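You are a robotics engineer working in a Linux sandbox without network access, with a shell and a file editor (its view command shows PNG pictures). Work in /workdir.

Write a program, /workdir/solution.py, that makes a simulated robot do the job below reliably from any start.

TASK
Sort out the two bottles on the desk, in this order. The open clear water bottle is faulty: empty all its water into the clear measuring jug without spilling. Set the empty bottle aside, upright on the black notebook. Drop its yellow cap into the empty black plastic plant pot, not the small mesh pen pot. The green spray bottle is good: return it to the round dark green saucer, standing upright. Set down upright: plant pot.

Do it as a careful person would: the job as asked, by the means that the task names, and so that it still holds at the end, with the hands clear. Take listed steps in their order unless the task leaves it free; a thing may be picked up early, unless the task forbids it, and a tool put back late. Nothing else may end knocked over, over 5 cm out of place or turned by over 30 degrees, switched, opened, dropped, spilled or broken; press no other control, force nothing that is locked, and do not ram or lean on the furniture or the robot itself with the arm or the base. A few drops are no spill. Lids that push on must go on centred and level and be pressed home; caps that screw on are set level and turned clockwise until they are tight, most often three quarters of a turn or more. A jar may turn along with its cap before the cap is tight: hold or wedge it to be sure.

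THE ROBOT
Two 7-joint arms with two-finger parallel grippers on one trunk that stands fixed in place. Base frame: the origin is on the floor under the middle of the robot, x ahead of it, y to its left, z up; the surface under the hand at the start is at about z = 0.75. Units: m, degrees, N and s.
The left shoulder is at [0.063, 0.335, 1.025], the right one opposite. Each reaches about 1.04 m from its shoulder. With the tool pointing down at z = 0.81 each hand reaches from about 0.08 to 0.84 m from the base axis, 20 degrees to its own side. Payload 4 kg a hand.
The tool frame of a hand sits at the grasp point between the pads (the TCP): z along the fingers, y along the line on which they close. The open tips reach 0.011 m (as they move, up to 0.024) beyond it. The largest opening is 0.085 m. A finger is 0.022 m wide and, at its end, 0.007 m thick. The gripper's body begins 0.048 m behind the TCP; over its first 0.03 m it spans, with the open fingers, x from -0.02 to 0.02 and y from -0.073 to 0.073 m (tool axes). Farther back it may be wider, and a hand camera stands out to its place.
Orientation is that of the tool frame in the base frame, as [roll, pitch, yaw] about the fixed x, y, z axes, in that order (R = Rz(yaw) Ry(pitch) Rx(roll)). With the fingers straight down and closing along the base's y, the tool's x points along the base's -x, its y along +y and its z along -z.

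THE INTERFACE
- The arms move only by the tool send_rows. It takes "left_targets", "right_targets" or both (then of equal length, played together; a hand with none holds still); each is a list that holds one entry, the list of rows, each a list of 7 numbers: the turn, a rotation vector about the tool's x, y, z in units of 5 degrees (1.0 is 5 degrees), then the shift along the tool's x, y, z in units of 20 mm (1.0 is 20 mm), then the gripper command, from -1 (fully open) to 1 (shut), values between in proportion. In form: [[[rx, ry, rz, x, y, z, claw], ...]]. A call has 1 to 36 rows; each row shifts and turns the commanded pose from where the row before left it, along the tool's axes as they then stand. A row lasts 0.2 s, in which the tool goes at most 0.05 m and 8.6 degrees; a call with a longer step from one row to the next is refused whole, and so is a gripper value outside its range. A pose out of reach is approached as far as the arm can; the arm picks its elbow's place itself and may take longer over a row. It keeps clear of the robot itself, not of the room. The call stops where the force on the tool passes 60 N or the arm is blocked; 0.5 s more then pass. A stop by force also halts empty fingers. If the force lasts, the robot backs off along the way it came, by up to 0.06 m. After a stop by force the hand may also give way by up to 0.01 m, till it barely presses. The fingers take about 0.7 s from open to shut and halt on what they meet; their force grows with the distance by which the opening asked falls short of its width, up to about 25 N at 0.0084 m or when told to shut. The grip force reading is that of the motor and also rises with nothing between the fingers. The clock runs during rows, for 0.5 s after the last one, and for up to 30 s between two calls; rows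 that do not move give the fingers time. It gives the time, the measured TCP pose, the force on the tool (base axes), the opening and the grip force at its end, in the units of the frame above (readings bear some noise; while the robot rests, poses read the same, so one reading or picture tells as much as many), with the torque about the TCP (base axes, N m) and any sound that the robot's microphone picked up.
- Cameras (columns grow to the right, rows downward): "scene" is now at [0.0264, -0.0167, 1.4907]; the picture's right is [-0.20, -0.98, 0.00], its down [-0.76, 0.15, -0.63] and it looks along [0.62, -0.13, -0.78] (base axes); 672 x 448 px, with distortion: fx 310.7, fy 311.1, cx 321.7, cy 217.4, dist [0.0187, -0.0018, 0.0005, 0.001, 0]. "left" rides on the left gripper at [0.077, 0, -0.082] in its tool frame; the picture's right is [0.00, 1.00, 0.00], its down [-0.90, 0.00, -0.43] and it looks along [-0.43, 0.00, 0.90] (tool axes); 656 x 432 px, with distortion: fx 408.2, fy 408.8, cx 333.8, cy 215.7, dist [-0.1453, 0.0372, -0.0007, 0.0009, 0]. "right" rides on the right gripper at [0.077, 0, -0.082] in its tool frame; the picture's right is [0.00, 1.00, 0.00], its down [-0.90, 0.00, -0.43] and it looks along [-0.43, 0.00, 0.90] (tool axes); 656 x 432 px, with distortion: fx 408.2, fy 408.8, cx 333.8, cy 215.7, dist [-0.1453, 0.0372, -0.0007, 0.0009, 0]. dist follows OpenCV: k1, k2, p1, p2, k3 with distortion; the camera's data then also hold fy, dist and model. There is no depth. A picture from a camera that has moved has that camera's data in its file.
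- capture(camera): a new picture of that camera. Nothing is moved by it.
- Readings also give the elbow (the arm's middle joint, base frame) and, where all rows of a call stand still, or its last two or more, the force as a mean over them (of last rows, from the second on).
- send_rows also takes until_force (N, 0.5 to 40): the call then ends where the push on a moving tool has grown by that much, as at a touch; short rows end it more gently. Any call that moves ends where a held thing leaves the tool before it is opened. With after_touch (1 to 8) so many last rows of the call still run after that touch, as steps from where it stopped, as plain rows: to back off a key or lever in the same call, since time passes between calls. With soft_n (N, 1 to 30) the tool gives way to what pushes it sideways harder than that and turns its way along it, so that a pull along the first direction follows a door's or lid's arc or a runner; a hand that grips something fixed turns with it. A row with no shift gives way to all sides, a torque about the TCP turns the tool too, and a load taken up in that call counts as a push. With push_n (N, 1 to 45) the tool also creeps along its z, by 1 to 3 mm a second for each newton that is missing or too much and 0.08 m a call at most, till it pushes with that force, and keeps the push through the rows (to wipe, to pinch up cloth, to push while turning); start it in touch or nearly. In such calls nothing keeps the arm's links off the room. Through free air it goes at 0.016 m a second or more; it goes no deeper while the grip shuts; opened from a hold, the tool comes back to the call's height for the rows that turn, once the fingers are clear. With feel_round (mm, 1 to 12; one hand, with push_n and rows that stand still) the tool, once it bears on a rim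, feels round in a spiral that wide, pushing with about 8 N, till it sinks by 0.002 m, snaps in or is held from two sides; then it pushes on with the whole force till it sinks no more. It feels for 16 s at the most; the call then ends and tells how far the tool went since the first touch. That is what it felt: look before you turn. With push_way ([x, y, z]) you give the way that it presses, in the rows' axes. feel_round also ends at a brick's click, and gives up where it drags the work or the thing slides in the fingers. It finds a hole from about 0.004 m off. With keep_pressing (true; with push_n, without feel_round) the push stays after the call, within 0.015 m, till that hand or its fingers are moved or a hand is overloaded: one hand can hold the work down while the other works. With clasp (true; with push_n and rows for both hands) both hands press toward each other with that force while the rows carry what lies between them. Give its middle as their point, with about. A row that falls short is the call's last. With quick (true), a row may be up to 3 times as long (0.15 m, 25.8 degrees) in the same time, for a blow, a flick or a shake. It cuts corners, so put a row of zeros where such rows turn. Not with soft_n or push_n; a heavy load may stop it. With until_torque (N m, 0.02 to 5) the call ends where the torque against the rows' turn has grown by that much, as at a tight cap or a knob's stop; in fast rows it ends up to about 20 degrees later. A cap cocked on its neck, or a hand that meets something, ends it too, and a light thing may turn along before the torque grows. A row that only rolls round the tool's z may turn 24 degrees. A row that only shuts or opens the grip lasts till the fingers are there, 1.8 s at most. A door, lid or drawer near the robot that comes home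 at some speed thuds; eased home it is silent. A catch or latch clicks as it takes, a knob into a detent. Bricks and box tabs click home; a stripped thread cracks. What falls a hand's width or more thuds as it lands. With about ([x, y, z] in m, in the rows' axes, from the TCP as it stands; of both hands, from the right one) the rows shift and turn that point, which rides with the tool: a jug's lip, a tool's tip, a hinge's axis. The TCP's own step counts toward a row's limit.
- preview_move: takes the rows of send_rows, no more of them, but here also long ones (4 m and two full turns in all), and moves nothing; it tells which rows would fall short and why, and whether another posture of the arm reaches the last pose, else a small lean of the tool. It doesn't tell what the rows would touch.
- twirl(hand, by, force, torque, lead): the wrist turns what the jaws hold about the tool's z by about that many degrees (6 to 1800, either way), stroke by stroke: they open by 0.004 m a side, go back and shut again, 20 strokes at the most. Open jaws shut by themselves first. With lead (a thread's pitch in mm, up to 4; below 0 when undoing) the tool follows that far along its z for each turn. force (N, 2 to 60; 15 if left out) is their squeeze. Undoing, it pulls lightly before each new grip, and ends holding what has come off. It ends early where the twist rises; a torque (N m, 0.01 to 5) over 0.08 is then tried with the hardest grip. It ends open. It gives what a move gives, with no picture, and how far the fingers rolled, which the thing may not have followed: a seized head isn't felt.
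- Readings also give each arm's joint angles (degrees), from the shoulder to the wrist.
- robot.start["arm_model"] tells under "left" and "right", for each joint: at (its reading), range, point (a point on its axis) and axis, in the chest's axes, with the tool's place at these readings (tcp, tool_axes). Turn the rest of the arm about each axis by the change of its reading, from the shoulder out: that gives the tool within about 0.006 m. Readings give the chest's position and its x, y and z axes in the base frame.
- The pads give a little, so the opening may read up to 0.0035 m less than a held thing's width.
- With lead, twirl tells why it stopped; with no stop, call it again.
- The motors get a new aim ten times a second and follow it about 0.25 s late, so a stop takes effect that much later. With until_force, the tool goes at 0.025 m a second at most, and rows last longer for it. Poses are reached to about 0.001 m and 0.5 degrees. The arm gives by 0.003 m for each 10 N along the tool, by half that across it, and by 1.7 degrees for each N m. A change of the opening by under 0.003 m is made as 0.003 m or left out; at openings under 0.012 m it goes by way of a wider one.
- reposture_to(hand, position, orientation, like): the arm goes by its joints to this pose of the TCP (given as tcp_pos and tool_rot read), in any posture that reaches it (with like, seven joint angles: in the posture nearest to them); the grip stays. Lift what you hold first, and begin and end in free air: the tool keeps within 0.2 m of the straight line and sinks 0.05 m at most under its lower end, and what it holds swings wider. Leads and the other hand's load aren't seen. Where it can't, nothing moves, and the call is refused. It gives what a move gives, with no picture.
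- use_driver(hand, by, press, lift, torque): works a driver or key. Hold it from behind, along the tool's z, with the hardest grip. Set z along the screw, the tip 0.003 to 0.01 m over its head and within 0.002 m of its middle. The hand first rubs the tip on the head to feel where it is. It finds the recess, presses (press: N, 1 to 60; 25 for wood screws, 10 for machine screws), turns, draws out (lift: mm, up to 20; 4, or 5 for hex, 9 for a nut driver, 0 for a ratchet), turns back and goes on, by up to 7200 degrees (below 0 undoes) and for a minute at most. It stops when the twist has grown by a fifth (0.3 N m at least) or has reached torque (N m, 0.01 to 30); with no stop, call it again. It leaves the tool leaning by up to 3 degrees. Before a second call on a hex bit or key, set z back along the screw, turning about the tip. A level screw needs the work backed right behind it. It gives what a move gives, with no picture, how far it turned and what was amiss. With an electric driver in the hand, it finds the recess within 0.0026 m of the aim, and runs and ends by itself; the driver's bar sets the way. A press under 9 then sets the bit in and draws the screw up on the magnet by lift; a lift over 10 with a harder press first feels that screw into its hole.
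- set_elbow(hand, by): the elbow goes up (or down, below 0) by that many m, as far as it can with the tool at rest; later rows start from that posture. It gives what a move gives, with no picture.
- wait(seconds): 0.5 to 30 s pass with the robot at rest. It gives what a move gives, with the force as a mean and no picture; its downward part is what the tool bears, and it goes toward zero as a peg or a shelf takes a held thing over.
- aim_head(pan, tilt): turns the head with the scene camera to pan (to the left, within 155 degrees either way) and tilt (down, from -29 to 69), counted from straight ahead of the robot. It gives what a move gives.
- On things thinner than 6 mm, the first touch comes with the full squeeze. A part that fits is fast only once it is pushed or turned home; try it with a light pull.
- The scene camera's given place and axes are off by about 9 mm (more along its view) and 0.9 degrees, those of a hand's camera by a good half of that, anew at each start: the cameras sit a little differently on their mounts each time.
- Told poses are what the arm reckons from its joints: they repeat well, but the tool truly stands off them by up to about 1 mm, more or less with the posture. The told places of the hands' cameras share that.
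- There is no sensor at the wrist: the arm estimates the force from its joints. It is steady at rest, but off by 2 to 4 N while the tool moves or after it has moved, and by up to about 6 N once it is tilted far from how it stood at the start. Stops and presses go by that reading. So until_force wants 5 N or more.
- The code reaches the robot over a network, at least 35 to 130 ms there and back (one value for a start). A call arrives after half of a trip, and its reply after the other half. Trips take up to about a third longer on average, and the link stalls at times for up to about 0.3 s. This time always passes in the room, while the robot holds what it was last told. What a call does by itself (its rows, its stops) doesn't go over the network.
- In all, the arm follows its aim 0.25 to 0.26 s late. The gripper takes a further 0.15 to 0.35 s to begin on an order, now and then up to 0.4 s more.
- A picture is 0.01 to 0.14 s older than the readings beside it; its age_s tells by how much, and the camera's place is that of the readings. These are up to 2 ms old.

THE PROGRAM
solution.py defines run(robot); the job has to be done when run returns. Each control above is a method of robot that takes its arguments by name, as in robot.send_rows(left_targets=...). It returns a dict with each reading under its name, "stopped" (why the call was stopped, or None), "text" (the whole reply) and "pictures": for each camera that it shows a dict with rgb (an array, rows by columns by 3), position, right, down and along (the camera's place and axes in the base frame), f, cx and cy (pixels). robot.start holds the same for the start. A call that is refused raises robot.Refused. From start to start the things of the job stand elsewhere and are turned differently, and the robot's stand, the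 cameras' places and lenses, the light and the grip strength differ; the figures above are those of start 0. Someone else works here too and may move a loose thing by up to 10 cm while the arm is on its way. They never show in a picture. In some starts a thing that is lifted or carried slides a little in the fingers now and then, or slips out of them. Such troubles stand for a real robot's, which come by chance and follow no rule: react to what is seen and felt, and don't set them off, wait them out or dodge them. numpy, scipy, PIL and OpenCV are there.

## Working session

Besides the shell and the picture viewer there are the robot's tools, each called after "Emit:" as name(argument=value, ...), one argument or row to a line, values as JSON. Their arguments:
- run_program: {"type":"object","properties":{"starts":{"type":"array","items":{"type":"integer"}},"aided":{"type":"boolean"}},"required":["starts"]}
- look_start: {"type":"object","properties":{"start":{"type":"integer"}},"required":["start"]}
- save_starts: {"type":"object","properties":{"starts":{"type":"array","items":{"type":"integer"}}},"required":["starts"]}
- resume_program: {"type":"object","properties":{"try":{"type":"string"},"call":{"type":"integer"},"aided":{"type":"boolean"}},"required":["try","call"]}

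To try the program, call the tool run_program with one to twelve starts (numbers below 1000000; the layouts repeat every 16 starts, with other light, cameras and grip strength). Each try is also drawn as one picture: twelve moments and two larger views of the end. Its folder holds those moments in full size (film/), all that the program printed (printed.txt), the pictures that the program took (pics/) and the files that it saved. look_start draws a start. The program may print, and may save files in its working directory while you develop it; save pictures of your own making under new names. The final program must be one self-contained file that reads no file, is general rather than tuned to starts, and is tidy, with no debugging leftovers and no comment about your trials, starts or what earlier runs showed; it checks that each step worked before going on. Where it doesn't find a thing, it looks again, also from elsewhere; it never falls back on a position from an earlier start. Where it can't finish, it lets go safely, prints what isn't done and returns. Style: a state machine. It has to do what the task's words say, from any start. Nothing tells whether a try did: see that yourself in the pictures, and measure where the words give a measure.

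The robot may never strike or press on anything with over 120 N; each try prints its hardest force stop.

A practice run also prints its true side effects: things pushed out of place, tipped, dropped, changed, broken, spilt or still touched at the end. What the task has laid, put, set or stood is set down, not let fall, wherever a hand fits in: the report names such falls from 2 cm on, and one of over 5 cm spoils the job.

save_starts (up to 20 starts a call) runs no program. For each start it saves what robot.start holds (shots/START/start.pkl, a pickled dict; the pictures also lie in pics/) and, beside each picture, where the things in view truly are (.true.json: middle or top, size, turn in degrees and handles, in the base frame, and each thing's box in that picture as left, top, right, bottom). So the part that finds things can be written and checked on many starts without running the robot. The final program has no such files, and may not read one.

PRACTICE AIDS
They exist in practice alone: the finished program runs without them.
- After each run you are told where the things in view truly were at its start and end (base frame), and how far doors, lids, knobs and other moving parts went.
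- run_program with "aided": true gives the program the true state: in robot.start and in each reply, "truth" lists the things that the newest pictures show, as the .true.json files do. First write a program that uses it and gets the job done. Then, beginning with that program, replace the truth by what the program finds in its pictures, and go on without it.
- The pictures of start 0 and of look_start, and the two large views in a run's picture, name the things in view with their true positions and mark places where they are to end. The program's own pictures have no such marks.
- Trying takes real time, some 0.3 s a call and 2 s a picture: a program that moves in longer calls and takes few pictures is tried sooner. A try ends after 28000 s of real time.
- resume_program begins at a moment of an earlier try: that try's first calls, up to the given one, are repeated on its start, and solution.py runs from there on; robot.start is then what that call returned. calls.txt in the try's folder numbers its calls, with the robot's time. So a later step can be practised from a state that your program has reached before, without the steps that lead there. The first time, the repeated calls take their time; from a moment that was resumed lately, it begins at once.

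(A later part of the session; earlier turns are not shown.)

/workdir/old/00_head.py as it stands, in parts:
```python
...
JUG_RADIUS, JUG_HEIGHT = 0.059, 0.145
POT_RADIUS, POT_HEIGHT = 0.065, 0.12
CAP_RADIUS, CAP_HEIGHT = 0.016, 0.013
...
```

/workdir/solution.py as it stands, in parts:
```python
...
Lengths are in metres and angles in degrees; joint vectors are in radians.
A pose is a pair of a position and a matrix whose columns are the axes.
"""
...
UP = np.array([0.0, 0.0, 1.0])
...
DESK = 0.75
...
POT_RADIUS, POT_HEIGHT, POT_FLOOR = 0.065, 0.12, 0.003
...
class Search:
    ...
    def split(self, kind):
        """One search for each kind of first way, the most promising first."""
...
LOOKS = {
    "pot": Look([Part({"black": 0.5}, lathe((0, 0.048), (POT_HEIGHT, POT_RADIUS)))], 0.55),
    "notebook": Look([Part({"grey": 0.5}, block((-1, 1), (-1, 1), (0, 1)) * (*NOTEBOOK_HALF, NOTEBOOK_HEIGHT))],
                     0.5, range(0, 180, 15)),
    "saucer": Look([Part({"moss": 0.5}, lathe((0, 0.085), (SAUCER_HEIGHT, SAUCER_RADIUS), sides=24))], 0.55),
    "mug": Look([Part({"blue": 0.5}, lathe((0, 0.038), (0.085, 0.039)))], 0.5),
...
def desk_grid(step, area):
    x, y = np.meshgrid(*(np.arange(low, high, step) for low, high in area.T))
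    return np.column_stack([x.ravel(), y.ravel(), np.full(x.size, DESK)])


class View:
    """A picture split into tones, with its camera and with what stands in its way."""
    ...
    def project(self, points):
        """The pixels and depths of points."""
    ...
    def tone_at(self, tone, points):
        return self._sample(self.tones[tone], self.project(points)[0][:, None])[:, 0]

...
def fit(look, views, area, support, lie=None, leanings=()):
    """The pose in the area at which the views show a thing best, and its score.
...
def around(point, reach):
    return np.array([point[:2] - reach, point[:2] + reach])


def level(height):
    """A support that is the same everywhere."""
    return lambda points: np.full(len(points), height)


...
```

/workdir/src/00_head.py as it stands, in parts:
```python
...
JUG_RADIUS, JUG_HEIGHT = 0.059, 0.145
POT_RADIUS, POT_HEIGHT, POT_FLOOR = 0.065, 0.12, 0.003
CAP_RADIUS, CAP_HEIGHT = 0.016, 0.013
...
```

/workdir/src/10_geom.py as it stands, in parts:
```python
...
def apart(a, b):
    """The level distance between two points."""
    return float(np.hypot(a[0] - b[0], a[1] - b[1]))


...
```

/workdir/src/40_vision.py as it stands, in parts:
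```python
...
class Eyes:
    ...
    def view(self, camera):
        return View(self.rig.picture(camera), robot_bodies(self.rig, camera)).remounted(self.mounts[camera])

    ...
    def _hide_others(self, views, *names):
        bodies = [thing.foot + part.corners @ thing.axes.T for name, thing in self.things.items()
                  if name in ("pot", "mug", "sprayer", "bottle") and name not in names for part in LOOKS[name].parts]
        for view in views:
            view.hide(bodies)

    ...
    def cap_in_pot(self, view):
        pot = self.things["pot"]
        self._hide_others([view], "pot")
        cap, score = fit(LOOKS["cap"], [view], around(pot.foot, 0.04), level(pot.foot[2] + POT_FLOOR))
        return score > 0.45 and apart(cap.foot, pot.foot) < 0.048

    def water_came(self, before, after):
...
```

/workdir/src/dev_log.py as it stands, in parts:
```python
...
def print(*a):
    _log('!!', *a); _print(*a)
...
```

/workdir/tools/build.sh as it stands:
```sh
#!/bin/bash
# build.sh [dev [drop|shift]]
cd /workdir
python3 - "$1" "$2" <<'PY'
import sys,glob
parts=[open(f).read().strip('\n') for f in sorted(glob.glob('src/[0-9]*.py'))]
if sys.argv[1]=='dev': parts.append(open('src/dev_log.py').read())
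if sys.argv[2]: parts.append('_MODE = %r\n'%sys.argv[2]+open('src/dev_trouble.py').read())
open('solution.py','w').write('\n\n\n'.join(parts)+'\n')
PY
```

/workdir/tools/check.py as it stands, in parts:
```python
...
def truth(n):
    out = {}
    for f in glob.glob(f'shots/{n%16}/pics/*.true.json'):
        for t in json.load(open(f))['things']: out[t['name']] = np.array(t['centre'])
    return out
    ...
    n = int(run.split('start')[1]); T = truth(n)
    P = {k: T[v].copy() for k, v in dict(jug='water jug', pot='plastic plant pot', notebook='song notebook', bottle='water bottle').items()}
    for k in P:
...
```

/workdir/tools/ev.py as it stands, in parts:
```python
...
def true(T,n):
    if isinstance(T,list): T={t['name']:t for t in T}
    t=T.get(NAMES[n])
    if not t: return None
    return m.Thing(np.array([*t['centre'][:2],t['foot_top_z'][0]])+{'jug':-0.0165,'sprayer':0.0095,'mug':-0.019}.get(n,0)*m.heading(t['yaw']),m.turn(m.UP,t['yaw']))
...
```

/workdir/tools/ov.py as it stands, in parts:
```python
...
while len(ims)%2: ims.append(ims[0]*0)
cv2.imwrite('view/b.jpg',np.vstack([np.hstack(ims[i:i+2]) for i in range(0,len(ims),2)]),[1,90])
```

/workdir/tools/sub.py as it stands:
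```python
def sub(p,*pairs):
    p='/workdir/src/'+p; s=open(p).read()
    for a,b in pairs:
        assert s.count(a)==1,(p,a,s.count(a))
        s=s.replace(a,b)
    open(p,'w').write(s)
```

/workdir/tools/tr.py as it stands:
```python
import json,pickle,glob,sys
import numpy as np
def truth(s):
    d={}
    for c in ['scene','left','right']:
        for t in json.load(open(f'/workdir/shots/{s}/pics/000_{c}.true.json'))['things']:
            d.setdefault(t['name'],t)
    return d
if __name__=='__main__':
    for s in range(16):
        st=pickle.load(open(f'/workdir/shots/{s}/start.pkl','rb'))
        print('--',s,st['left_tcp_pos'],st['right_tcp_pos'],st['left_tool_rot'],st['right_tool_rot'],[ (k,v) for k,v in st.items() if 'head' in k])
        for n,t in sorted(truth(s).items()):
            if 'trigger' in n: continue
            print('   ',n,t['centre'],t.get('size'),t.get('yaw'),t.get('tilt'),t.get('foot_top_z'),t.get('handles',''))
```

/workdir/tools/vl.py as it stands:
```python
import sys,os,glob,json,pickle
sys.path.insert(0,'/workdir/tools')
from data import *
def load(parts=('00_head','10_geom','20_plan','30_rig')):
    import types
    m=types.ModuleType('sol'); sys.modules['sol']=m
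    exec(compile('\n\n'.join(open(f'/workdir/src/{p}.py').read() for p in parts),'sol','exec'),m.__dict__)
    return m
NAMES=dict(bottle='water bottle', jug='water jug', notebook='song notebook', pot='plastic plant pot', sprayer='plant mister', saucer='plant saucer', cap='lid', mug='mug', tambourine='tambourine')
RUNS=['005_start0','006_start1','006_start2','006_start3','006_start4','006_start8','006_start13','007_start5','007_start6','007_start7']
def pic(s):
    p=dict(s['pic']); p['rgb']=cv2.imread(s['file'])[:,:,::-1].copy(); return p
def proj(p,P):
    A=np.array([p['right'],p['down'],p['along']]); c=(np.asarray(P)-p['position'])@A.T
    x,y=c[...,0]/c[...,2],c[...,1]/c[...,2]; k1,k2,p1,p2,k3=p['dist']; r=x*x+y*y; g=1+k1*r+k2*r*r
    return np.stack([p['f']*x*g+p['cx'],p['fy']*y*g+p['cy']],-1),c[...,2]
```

View /workdir/view/check_0.jpg

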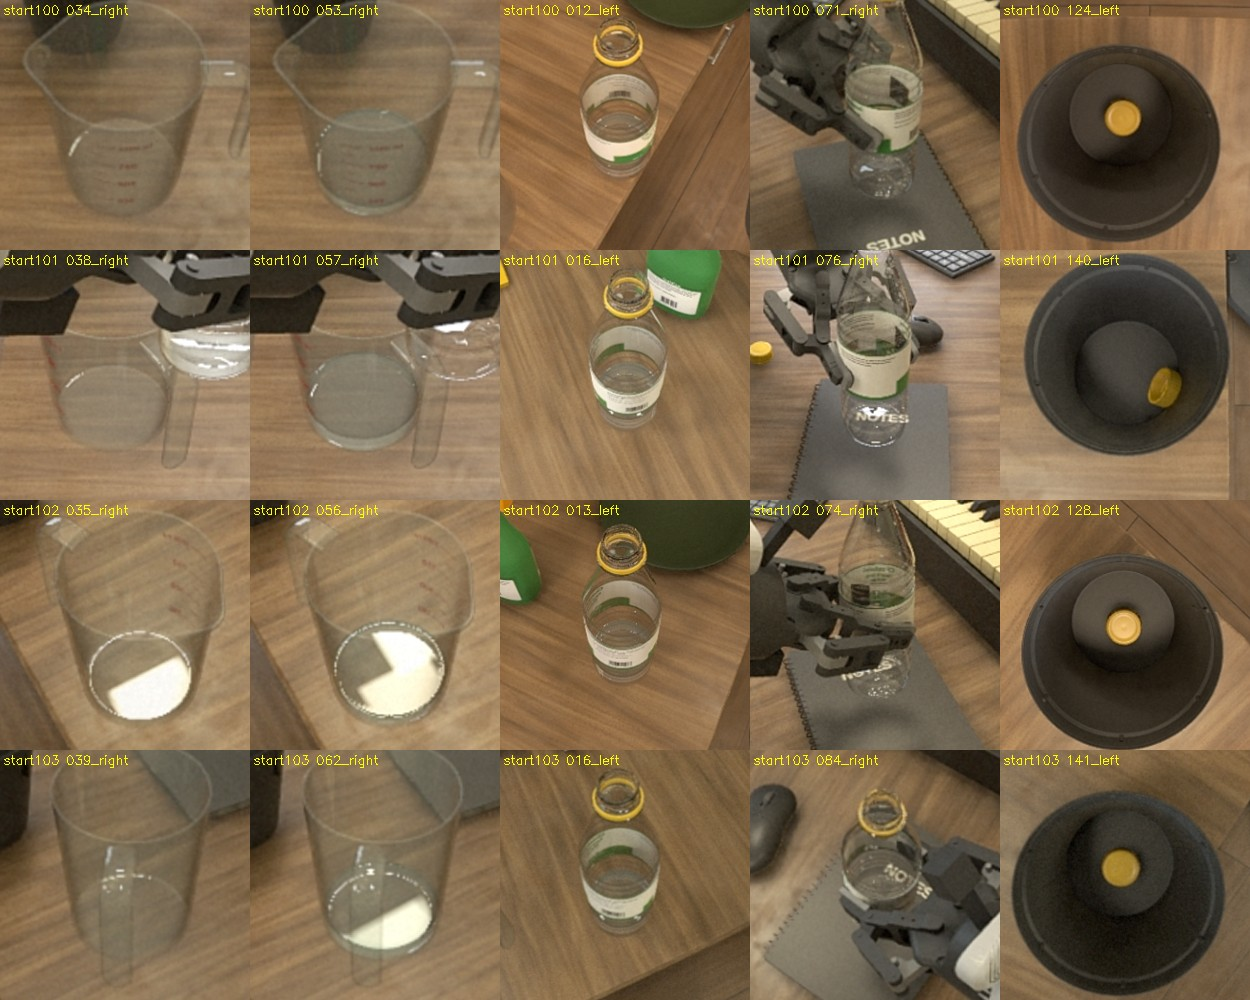

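View /workdir/view/check_1.jpg

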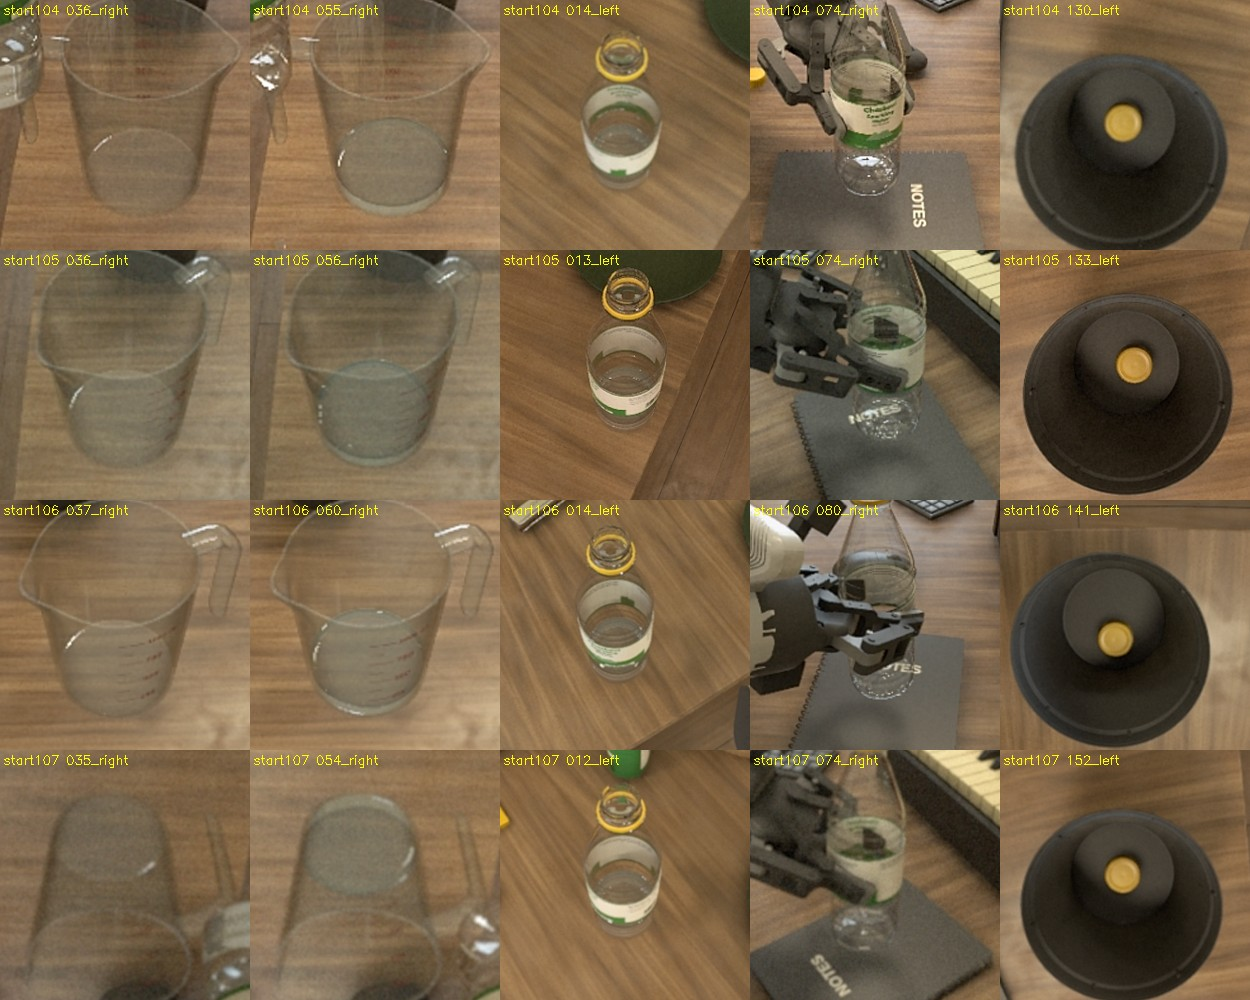

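View /workdir/view/check_2.jpg

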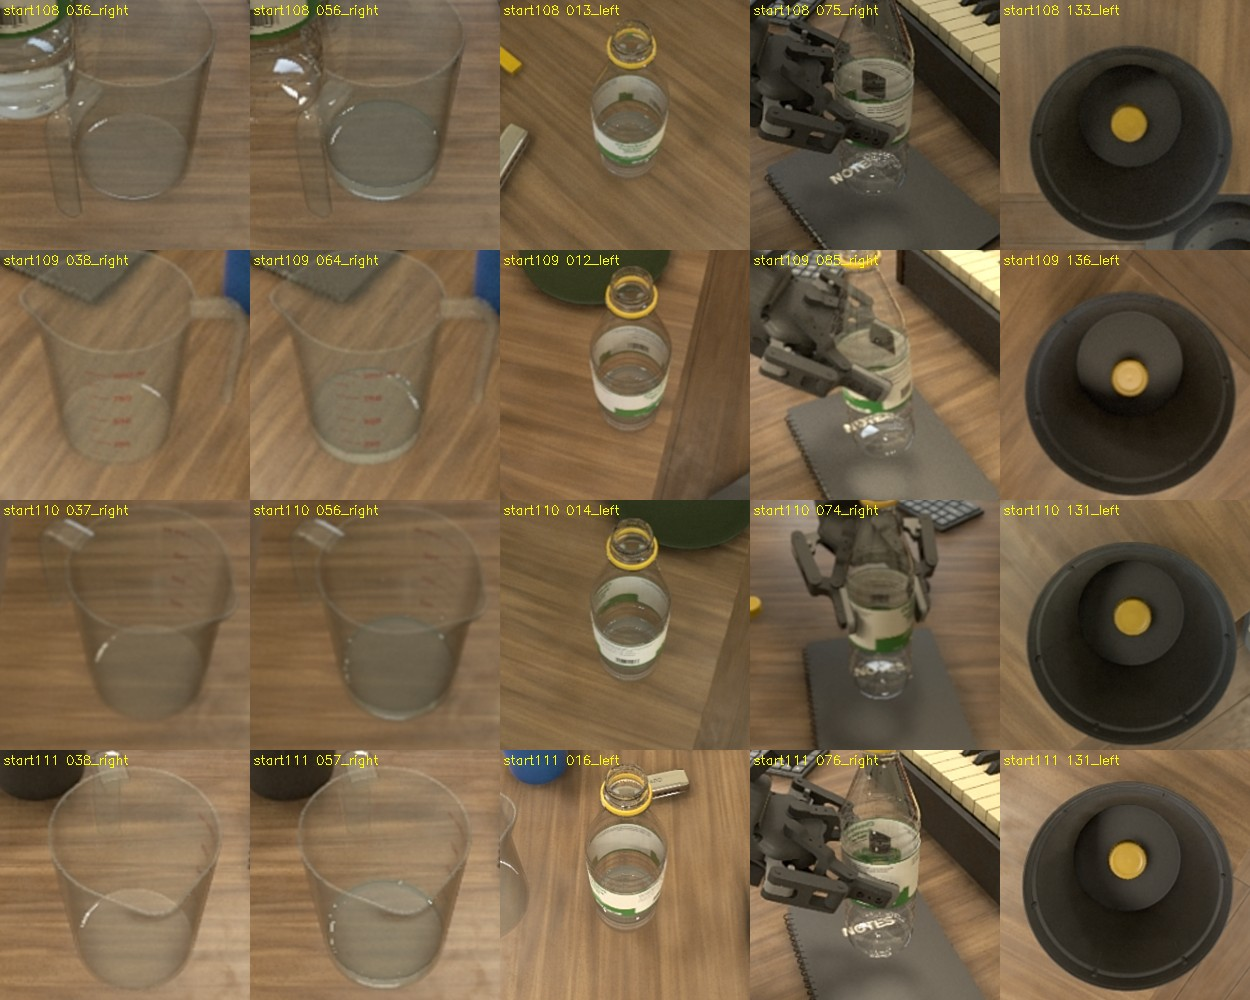

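```bash
cd /workdir && cat > tools/potcheck.py <<'E'
import sys, glob, json, os
sys.path.insert(0, '/workdir')
import numpy as np, cv2
from solution import *
def truth(n):
    out = {}
    for f in glob.glob(f'shots/{n%16}/pics/*.true.json'):
        for t in json.load(open(f))['things']: out[t['name']] = np.array(t['centre'])
    return out
tiles = []
for run in sorted(sum((glob.glob(f'runs/{p}*') for p in sys.argv[1:]), [])):
    n = int(run.split('start')[1]); pot = truth(n)['plastic plant pot'] - (0, 0, 0.06)
    pot[:2] = {107: (0.593, 0.26), 65: (0.62, 0.273)}.get(n, pot[:2])
    for f in sorted(glob.glob(run + '/pics/*_left.json')):
        c = json.load(open(f))
        if np.linalg.norm((c['position'] - pot)[:2]) < 0.12 and c['position'][2] > 1.12 and c['along'][2] < -0.85:
            c['rgb'] = cv2.imread(f[:-4] + 'png')[..., ::-1]
            v = View(c)
            cap, score = fit(LOOKS['cap'], [v], around(pot, 0.04), level(DESK + POT_FLOOR))
            pts = desk_grid(0.002, around(pot, 0.05)); pts = pts[np.linalg.norm(pts - pot, axis=1) < 0.05] + 0.01 * UP
            y = v.tone_at('yellow', pts)
            print(run[5:], os.path.basename(f)[:3], 'score %.2f' % score, 'yellow sum mm2 %.0f' % (4 * y.sum()), '>0.2: %d' % (4 * (y > 0.2).sum()), 'max %.2f' % y.max())
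            if score < 0.7:
                u = v.project(pot[None])[0][0].astype(int)
                x0, y0 = max(0, u[0] - 90), max(0, u[1] - 90)
                a = cv2.resize(np.ascontiguousarray(c['rgb'][y0:y0+180, x0:x0+180, ::-1]), (250, 250))
                b = cv2.resize((255 * v.tones['yellow'][y0:y0+180, x0:x0+180]).astype(np.uint8), (250, 250))
                cv2.putText(a, run[9:] + ' ' + os.path.basename(f)[:3], (3, 14), 0, 0.45, (0, 255, 255), 1)
                tiles.append(np.vstack([a, cv2.cvtColor(b, cv2.COLOR_GRAY2BGR)]))
if tiles: cv2.imwrite('view/b.jpg', np.hstack(tiles[:6]))
E
python3 tools/potcheck.py 015 017 018
```

```text
015_start55 093 score 0.90 yellow sum mm2 637 >0.2: 720 max 1.00
015_start56 082 score 0.90 yellow sum mm2 645 >0.2: 744 max 1.00
015_start57 082 score 0.82 yellow sum mm2 597 >0.2: 708 max 1.00
015_start58 106 score 0.00 yellow sum mm2 0 >0.2: 0 max 0.00
015_start58 111 score 0.00 yellow sum mm2 2 >0.2: 4 max 0.31
015_start58 140 score 0.00 yellow sum mm2 0 >0.2: 0 max 0.06
015_start59 091 score 0.94 yellow sum mm2 676 >0.2: 756 max 1.00
015_start60 080 score 0.94 yellow sum mm2 686 >0.2: 756 max 1.00
015_start61 066 score 0.00 yellow sum mm2 0 >0.2: 0 max 0.00
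015_start61 085 score 0.60 yellow sum mm2 313 >0.2: 560 max 0.98
015_start62 081 score 0.95 yellow sum mm2 677 >0.2: 732 max 1.00
015_start63 103 score 0.94 yellow sum mm2 673 >0.2: 752 max 1.00
015_start64 113 score 0.80 yellow sum mm2 484 >0.2: 728 max 1.00
017_start58 132 score 0.89 yellow sum mm2 602 >0.2: 752 max 1.00
017_start64 171 score 0.96 yellow sum mm2 767 >0.2: 792 max 1.00
017_start65 150 score 0.83 yellow sum mm2 548 >0.2: 720 max 1.00
017_start66 138 score 0.93 yellow sum mm2 651 >0.2: 708 max 1.00
017_start67 134 score 0.89 yellow sum mm2 614 >0.2: 756 max 1.00
017_start68 167 score 0.44 yellow sum mm2 139 >0.2: 244 max 0.95
017_start68 177 score 0.92 yellow sum mm2 710 >0.2: 820 max 1.00
017_start69 133 score 0.60 yellow sum mm2 349 >0.2: 672 max 1.00
017_start70 008 score 0.00 yellow sum mm2 0 >0.2: 0 max 0.00
017_start70 131 score 0.74 yellow sum mm2 440 >0.2: 764 max 1.00
018_start100 124 score 0.95 yellow sum mm2 685 >0.2: 736 max 1.00
018_start101 129 score 0.38 yellow sum mm2 263 >0.2: 392 max 1.00
018_start101 140 score 0.48 yellow sum mm2 351 >0.2: 508 max 1.00
018_start102 008 score 0.00 yellow sum mm2 0 >0.2: 0 max 0.00
018_start102 128 score 0.82 yellow sum mm2 524 >0.2: 732 max 1.00
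018_start103 141 score 0.94 yellow sum mm2 674 >0.2: 752 max 1.00
018_start104 130 score 0.90 yellow sum mm2 640 >0.2: 748 max 1.00
018_start105 133 score 0.87 yellow sum mm2 624 >0.2: 720 max 1.00
018_start106 141 score 0.88 yellow sum mm2 624 >0.2: 704 max 1.00
018_start107 152 score 0.82 yellow sum mm2 558 >0.2: 720 max 1.00
018_start108 133 score 0.94 yellow sum mm2 685 >0.2: 728 max 1.00
018_start109 099 score 0.00 yellow sum mm2 0 >0.2: 0 max 0.00
018_start109 136 score 0.81 yellow sum mm2 528 >0.2: 792 max 1.00
018_start110 131 score 0.94 yellow sum mm2 670 >0.2: 728 max 1.00
018_start111 131 score 0.92 yellow sum mm2 638 >0.2: 720 max 1.00
```

View /workdir/view/b.jpg

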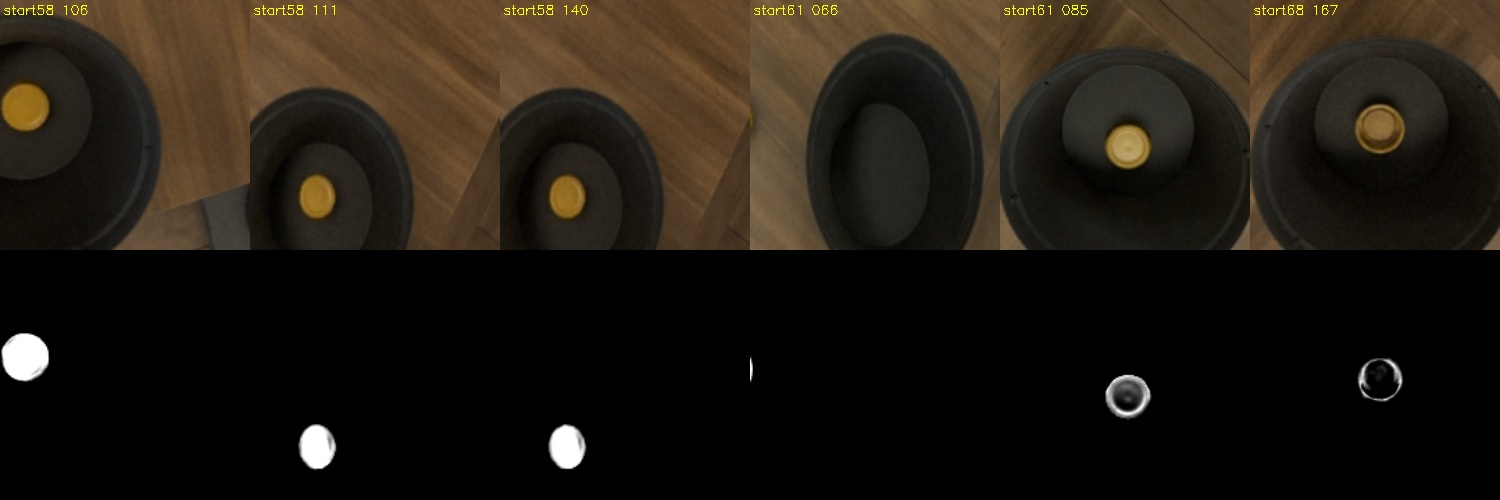

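```bash
cd /workdir && cp -r src old/src_018 && python3 - <<'E'
import sys; sys.path.insert(0,'tools')
from sub import sub
sub('40_vision.py', ('''        pot = self.things["pot"]
        self._hide_others([view], "pot")
        cap, score = fit(LOOKS["cap"], [view], around(pot.foot, 0.04), level(pot.foot[2] + POT_FLOOR))
        return score > 0.45 and apart(cap.foot, pot.foot) < 0.048
''', '''        """Whether a yellow patch shows on the pot's black floor, however the cap has come to lie."""
        foot = self.things["pot"].foot
        floor = desk_grid(0.002, around(foot, POT_RADIUS))
        floor = floor[np.linalg.norm(floor - foot, axis=1) < 0.05] + CAP_HEIGHT * UP
        return (view.tone_at("yellow", floor) > 0.15).mean() > 0.01 and view.tone_at("black", floor).mean() > 0.3
'''))
sub('00_head.py', ('POT_RADIUS, POT_HEIGHT, POT_FLOOR = 0.065, 0.12, 0.003', 'POT_RADIUS, POT_HEIGHT = 0.065, 0.12'))
E
grep -n POT_FLOOR src/*.py tools/*.py; tools/build.sh
python3 - <<'E'
import re
s=open('/workdir/tools/potcheck.py').read()
s=s.replace("cap, score = fit(LOOKS['cap'], [v], around(pot, 0.04), level(DESK + POT_FLOOR))","score = 1").replace("0.01 * UP","CAP_HEIGHT * UP")
s=s.replace("print(run[5:], os.path.basename(f)[:3], 'score %.2f' % score, 'yellow sum mm2 %.0f' % (4 * y.sum()), '>0.2: %d' % (4 * (y > 0.2).sum()), 'max %.2f' % y.max())",
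 "print(run[5:], os.path.basename(f)[:3], 'y %.3f k %.2f' % ((y > 0.15).mean(), v.tone_at('black', pts).mean()), end=' | ')")
open('/workdir/tools/potcheck.py','w').write(s)
E
python3 tools/potcheck.py 010 011 012 013 014 015 017 018
```

```text
tools/potcheck.py:19:            cap, score = fit(LOOKS['cap'], [v], around(pot, 0.04), level(DESK + POT_FLOOR))
010_start41 082 y 0.091 k 0.77 | 010_start42 092 y 0.094 k 0.65 | 010_start43 086 y 0.088 k 0.88 | 010_start44 085 y 0.087 k 0.88 | 010_start45 093 y 0.101 k 0.87 | 010_start46 080 y 0.090 k 0.86 | 010_start47 087 y 0.088 k 0.83 | 010_start48 105 y 0.079 k 0.71 | 010_start49 085 y 0.094 k 0.81 | 010_start50 083 y 0.097 k 0.87 | 010_start51 087 y 0.092 k 0.76 | 010_start51 136 y 0.000 k 0.00 | 010_start51 178 y 0.000 k 0.00 | 010_start51 212 y 0.000 k 0.00 | 010_start51 245 y 0.000 k 0.00 | 010_start51 278 y 0.000 k 0.00 | 010_start51 310 y 0.000 k 0.00 | 010_start54 083 y 0.092 k 0.77 | 011_start0 120 y 0.104 k 0.87 | 011_start1 108 y 0.092 k 0.79 | 011_start2 106 y 0.088 k 0.88 | 011_start3 112 y 0.090 k 0.78 | 011_start3 202 y 0.000 k 0.00 | 011_start3 232 y 0.000 k 0.00 | 011_start3 261 y 0.000 k 0.00 | 011_start3 288 y 0.000 k 0.00 | 011_start3 316 y 0.000 k 0.00 | 011_start4 114 y 0.093 k 0.78 | 011_start7 117 y 0.095 k 0.86 | 012_start10 083 y 0.000 k 0.92 | 012_start10 098 y 0.000 k 0.92 | 012_start10 117 y 0.099 k 0.84 | 012_start11 109 y 0.092 k 0.77 | 012_start12 125 y 0.097 k 0.77 | 012_start13 109 y 0.094 k 0.85 | 012_start13 115 y 0.097 k 0.84 | 012_start13 137 y 0.097 k 0.85 | 012_start13 157 y 0.098 k 0.85 | 012_start13 176 y 0.097 k 0.84 | 012_start13 195 y 0.098 k 0.85 | 012_start13 214 y 0.098 k 0.84 | 012_start13 232 y 0.098 k 0.85 | 012_start14 104 y 0.081 k 0.72 | 012_start15 110 y 0.098 k 0.81 |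 012_start3 111 y 0.066 k 0.87 | 012_start7 107 y 0.097 k 0.75 | 012_start8 109 y 0.095 k 0.78 | 012_start9 110 y 0.090 k 0.84 | 013_start9 267 y 0.000 k 0.00 | 013_start9 300 y 0.000 k 0.00 | 013_start9 332 y 0.000 k 0.00 | 013_start9 363 y 0.000 k 0.00 | 013_start9 394 y 0.000 k 0.00 | 013_start9 425 y 0.000 k 0.00 | 014_start13 139 y 0.098 k 0.85 | 015_start55 093 y 0.091 k 0.87 | 015_start56 082 y 0.095 k 0.79 | 015_start57 082 y 0.090 k 0.74 | 015_start58 106 y 0.000 k 0.65 | 015_start58 111 y 0.001 k 0.56 | 015_start58 140 y 0.000 k 0.55 | 015_start59 091 y 0.097 k 0.77 | 015_start60 080 y 0.096 k 0.88 | 015_start61 066 y 0.000 k 0.88 | 015_start61 085 y 0.077 k 0.65 | 015_start62 081 y 0.095 k 0.87 | 015_start63 103 y 0.097 k 0.82 | 015_start64 113 y 0.097 k 0.70 | 017_start58 132 y 0.095 k 0.61 | 017_start64 171 y 0.103 k 0.80 | 017_start65 150 y 0.092 k 0.72 | 017_start66 138 y 0.091 k 0.85 | 017_start67 134 y 0.096 k 0.74 | 017_start68 167 y 0.035 k 0.79 | 017_start68 177 y 0.103 k 0.85 | 017_start69 133 y 0.085 k 0.74 | 017_start70 008 y 0.000 k 0.85 | 017_start70 131 y 0.099 k 0.59 | 018_start100 124 y 0.095 k 0.80 | 018_start101 129 y 0.052 k 0.74 | 018_start101 140 y 0.065 k 0.82 | 018_start102 008 y 0.000 k 0.83 | 018_start102 128 y 0.094 k 0.64 | 018_start103 141 y 0.097 k 0.85 | 018_start104 130 y 0.096 k 0.78 | 018_start105 133 y 0.095 k 0.76 | 018_start106 141 y 0.092 k 0.66 | 018_start107 152 y 0.092 k 0.76 | 018_start108 133 y 0.096 k 0.87 | 018_start109 099 y 0.000 k 0.89 | 018_start109 136 y 0.099 k 0.59 | 018_start110 131 y 0.094 k 0.86 | 018_start111 131 y 0.093 k 0.86 | 
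```

```bash
cd /workdir && python3 - <<'E'
import json,glob,numpy as np,cv2,sys
sys.path.insert(0,'.')
from solution import *
for run,k,n in (('010_start51','136',51),('011_start3','202',3),('013_start9','267',9)):
    pot=[np.array(t['centre']) for f in glob.glob(f'shots/{n%16}/pics/*.true.json') for t in json.load(open(f))['things'] if t['name']=='plastic plant pot'][0]-(0,0,0.06)
    c=json.load(open(f'runs/{run}/pics/{k}_left.json')); c['rgb']=cv2.imread(f'runs/{run}/pics/{k}_left.png')[...,::-1]
    print(run,View(c).project(pot[None]))
E
sed -n 1,60p tools/fake.py
```

```text
010_start51 (array([[343.84136676, 529.5743741 ]]), array([0.30204145]))
011_start3 (array([[340.65104025, 528.5302704 ]]), array([0.3027471]))
013_start9 (array([[381.1591097 , 537.08473099]]), array([0.2991942]))
"""kinematic stand-in for the robot with true things, to debug planning offline.  fake.py MODE N..."""
import sys,pickle,os,time,glob; sys.path.insert(0,'/workdir/tools')
import numpy as np
from scipy.spatial.transform import Rotation as Rot
from tr import truth
import vl
m=vl.load([os.path.basename(f)[:-3] for f in sorted(glob.glob('/workdir/src/[0-9]*.py'))])
def world(n):
    T=truth(n); W={}
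    for k,name in vl.NAMES.items():
        t=T.get(name)
        if t: W[k]=m.Thing(np.array([*t['centre'][:2],.75])+{'jug':-0.0165,'sprayer':0.0095,'mug':-0.019}.get(k,0)*m.heading(t['yaw']),m.turn(m.UP,t['yaw']))
    W.setdefault('cap',m.Thing(np.array([.62,.42,.75])))
    W.setdefault('mug',m.Thing(W['notebook'].foot+[0,-.2,0]))
    return W
RAD=dict(bottle=.04,jug=.09,notebook=.11,pot=.07,sprayer=.05,saucer=.1,cap=.02,mug=.06,tambourine=.105)
class Fake:
    class Refused(Exception): pass
    def __init__(s,n,mode):
        s.rng=np.random.default_rng(n); n%=16
        s.start=pickle.load(open(f'/workdir/shots/{n}/start.pkl','rb')); s.W=world(n); s.mode=mode
        s.st={k:v for k,v in s.start.items() if k!='pictures'}; s.st['stopped']=None
        s.arm={h:m.ArmModel(s.start['arm_model'][h],np.array(s.start['chest position'])) for h in('left','right')}
        s.q={h:np.radians(s.start[h+'_joint angles']) for h in s.arm}; s.held={}; s.rows=0; s.log=[]; s.claw={h:-1 for h in s.arm}
        if mode=='move':
            for k in ('bottle','jug','notebook','pot','sprayer','saucer','cap'):
                if s.rng.random()<.4:
                    for _ in range(50):
                        f=s.W[k].foot+s.rng.uniform(.05,.1)*m.heading(s.rng.uniform(0,360))
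                        if .43+RAD[k]*.7<f[0]<.9-RAD[k]*.5 and all(m.apart(f,t.foot)>RAD[k]+RAD[j] for j,t in s.W.items() if j!=k): s.W[k].foot=f; break
    def pose(s,h):
        p,R,_,_=s.arm[h].forward(s.q[h][None]); return p[0],R[0]
    def out(s,stopped=None):
        for h in s.arm:
            p,R=s.pose(h); s.st[h+'_tcp_pos']=p.round(4).tolist(); s.st[h+'_tool_rot']=Rot.from_matrix(R).as_euler('xyz',degrees=True).tolist(); s.st[h+'_joint angles']=np.degrees(s.q[h]).tolist()
            if h in s.held: s.W[s.held[h].name]=s.held[h].thing((p,R))
        return dict(s.st,stopped=stopped)
    def send_rows(s,left_targets=None,right_targets=None,until_force=None,**k):
        h='left' if left_targets else 'right'; p,R=s.pose(h)
        for r in (left_targets or right_targets)[0]:
            assert np.linalg.norm(r[3:6])<=2.5 and np.linalg.norm(r[:3])<=1.72,r
            p=p+R@np.array(r[3:6])*0.02; R=R@Rot.from_rotvec(np.array(r[:3])*5,degrees=True).as_matrix()
            s.q[h]=s.arm[h].follow(s.q[h][None],p,R,4)[0][0]; s.st['t']+=0.2
            if r[6]!=s.claw[h]:
                s.claw[h]=r[6]; s.st[h+'_finger_gap']=0.0425*(1-r[6]); s.out()
                was=s.held.pop(h,None)
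                if r[6]==1:
                    for k in ('bottle','cap','sprayer'):
                        H=m.Hold.of(k,s.W[k],(p,R),dict(bottle=.0615,cap=.0315,sprayer=.024 if s.W[k].upright else .079)[k])
                        if np.linalg.norm(H.balls()[:,:3],axis=1).min()<.035: s.held[h]=H; s.st[h+'_finger_gap']=H.gap; s.rows=0
            if h in s.held:
                H=s.held[h]; t=H.thing((p,R)); s.rows+=1
                if until_force and t.foot[2]<s.eyes.support(t.foot[None])[0]: return s.out('touch')
                if s.mode==H.name and not until_force and ('pour' in s.job.done or H.name!='bottle'):
                  s.cnt=getattr(s,'cnt',0)+1; s.when=getattr(s,'when',s.rng.integers(3,14))
                  if s.cnt==s.when:
                    del s.held[h]; s.st[h+'_finger_gap']=0.
                    for _ in range(200):
                        yaw=s.rng.uniform(0,360); f=t.foot+s.rng.normal(size=3)*.05; f[2]=.75+(m.LOOKS[H.name].lies or [[0]])[0][0]
                        T=m.Thing(f,Rot.from_euler('ZYZ',[yaw,90,s.rng.choice([90,-90])],degrees=True).as_matrix() if H.name!='cap' else np.eye(3))
```

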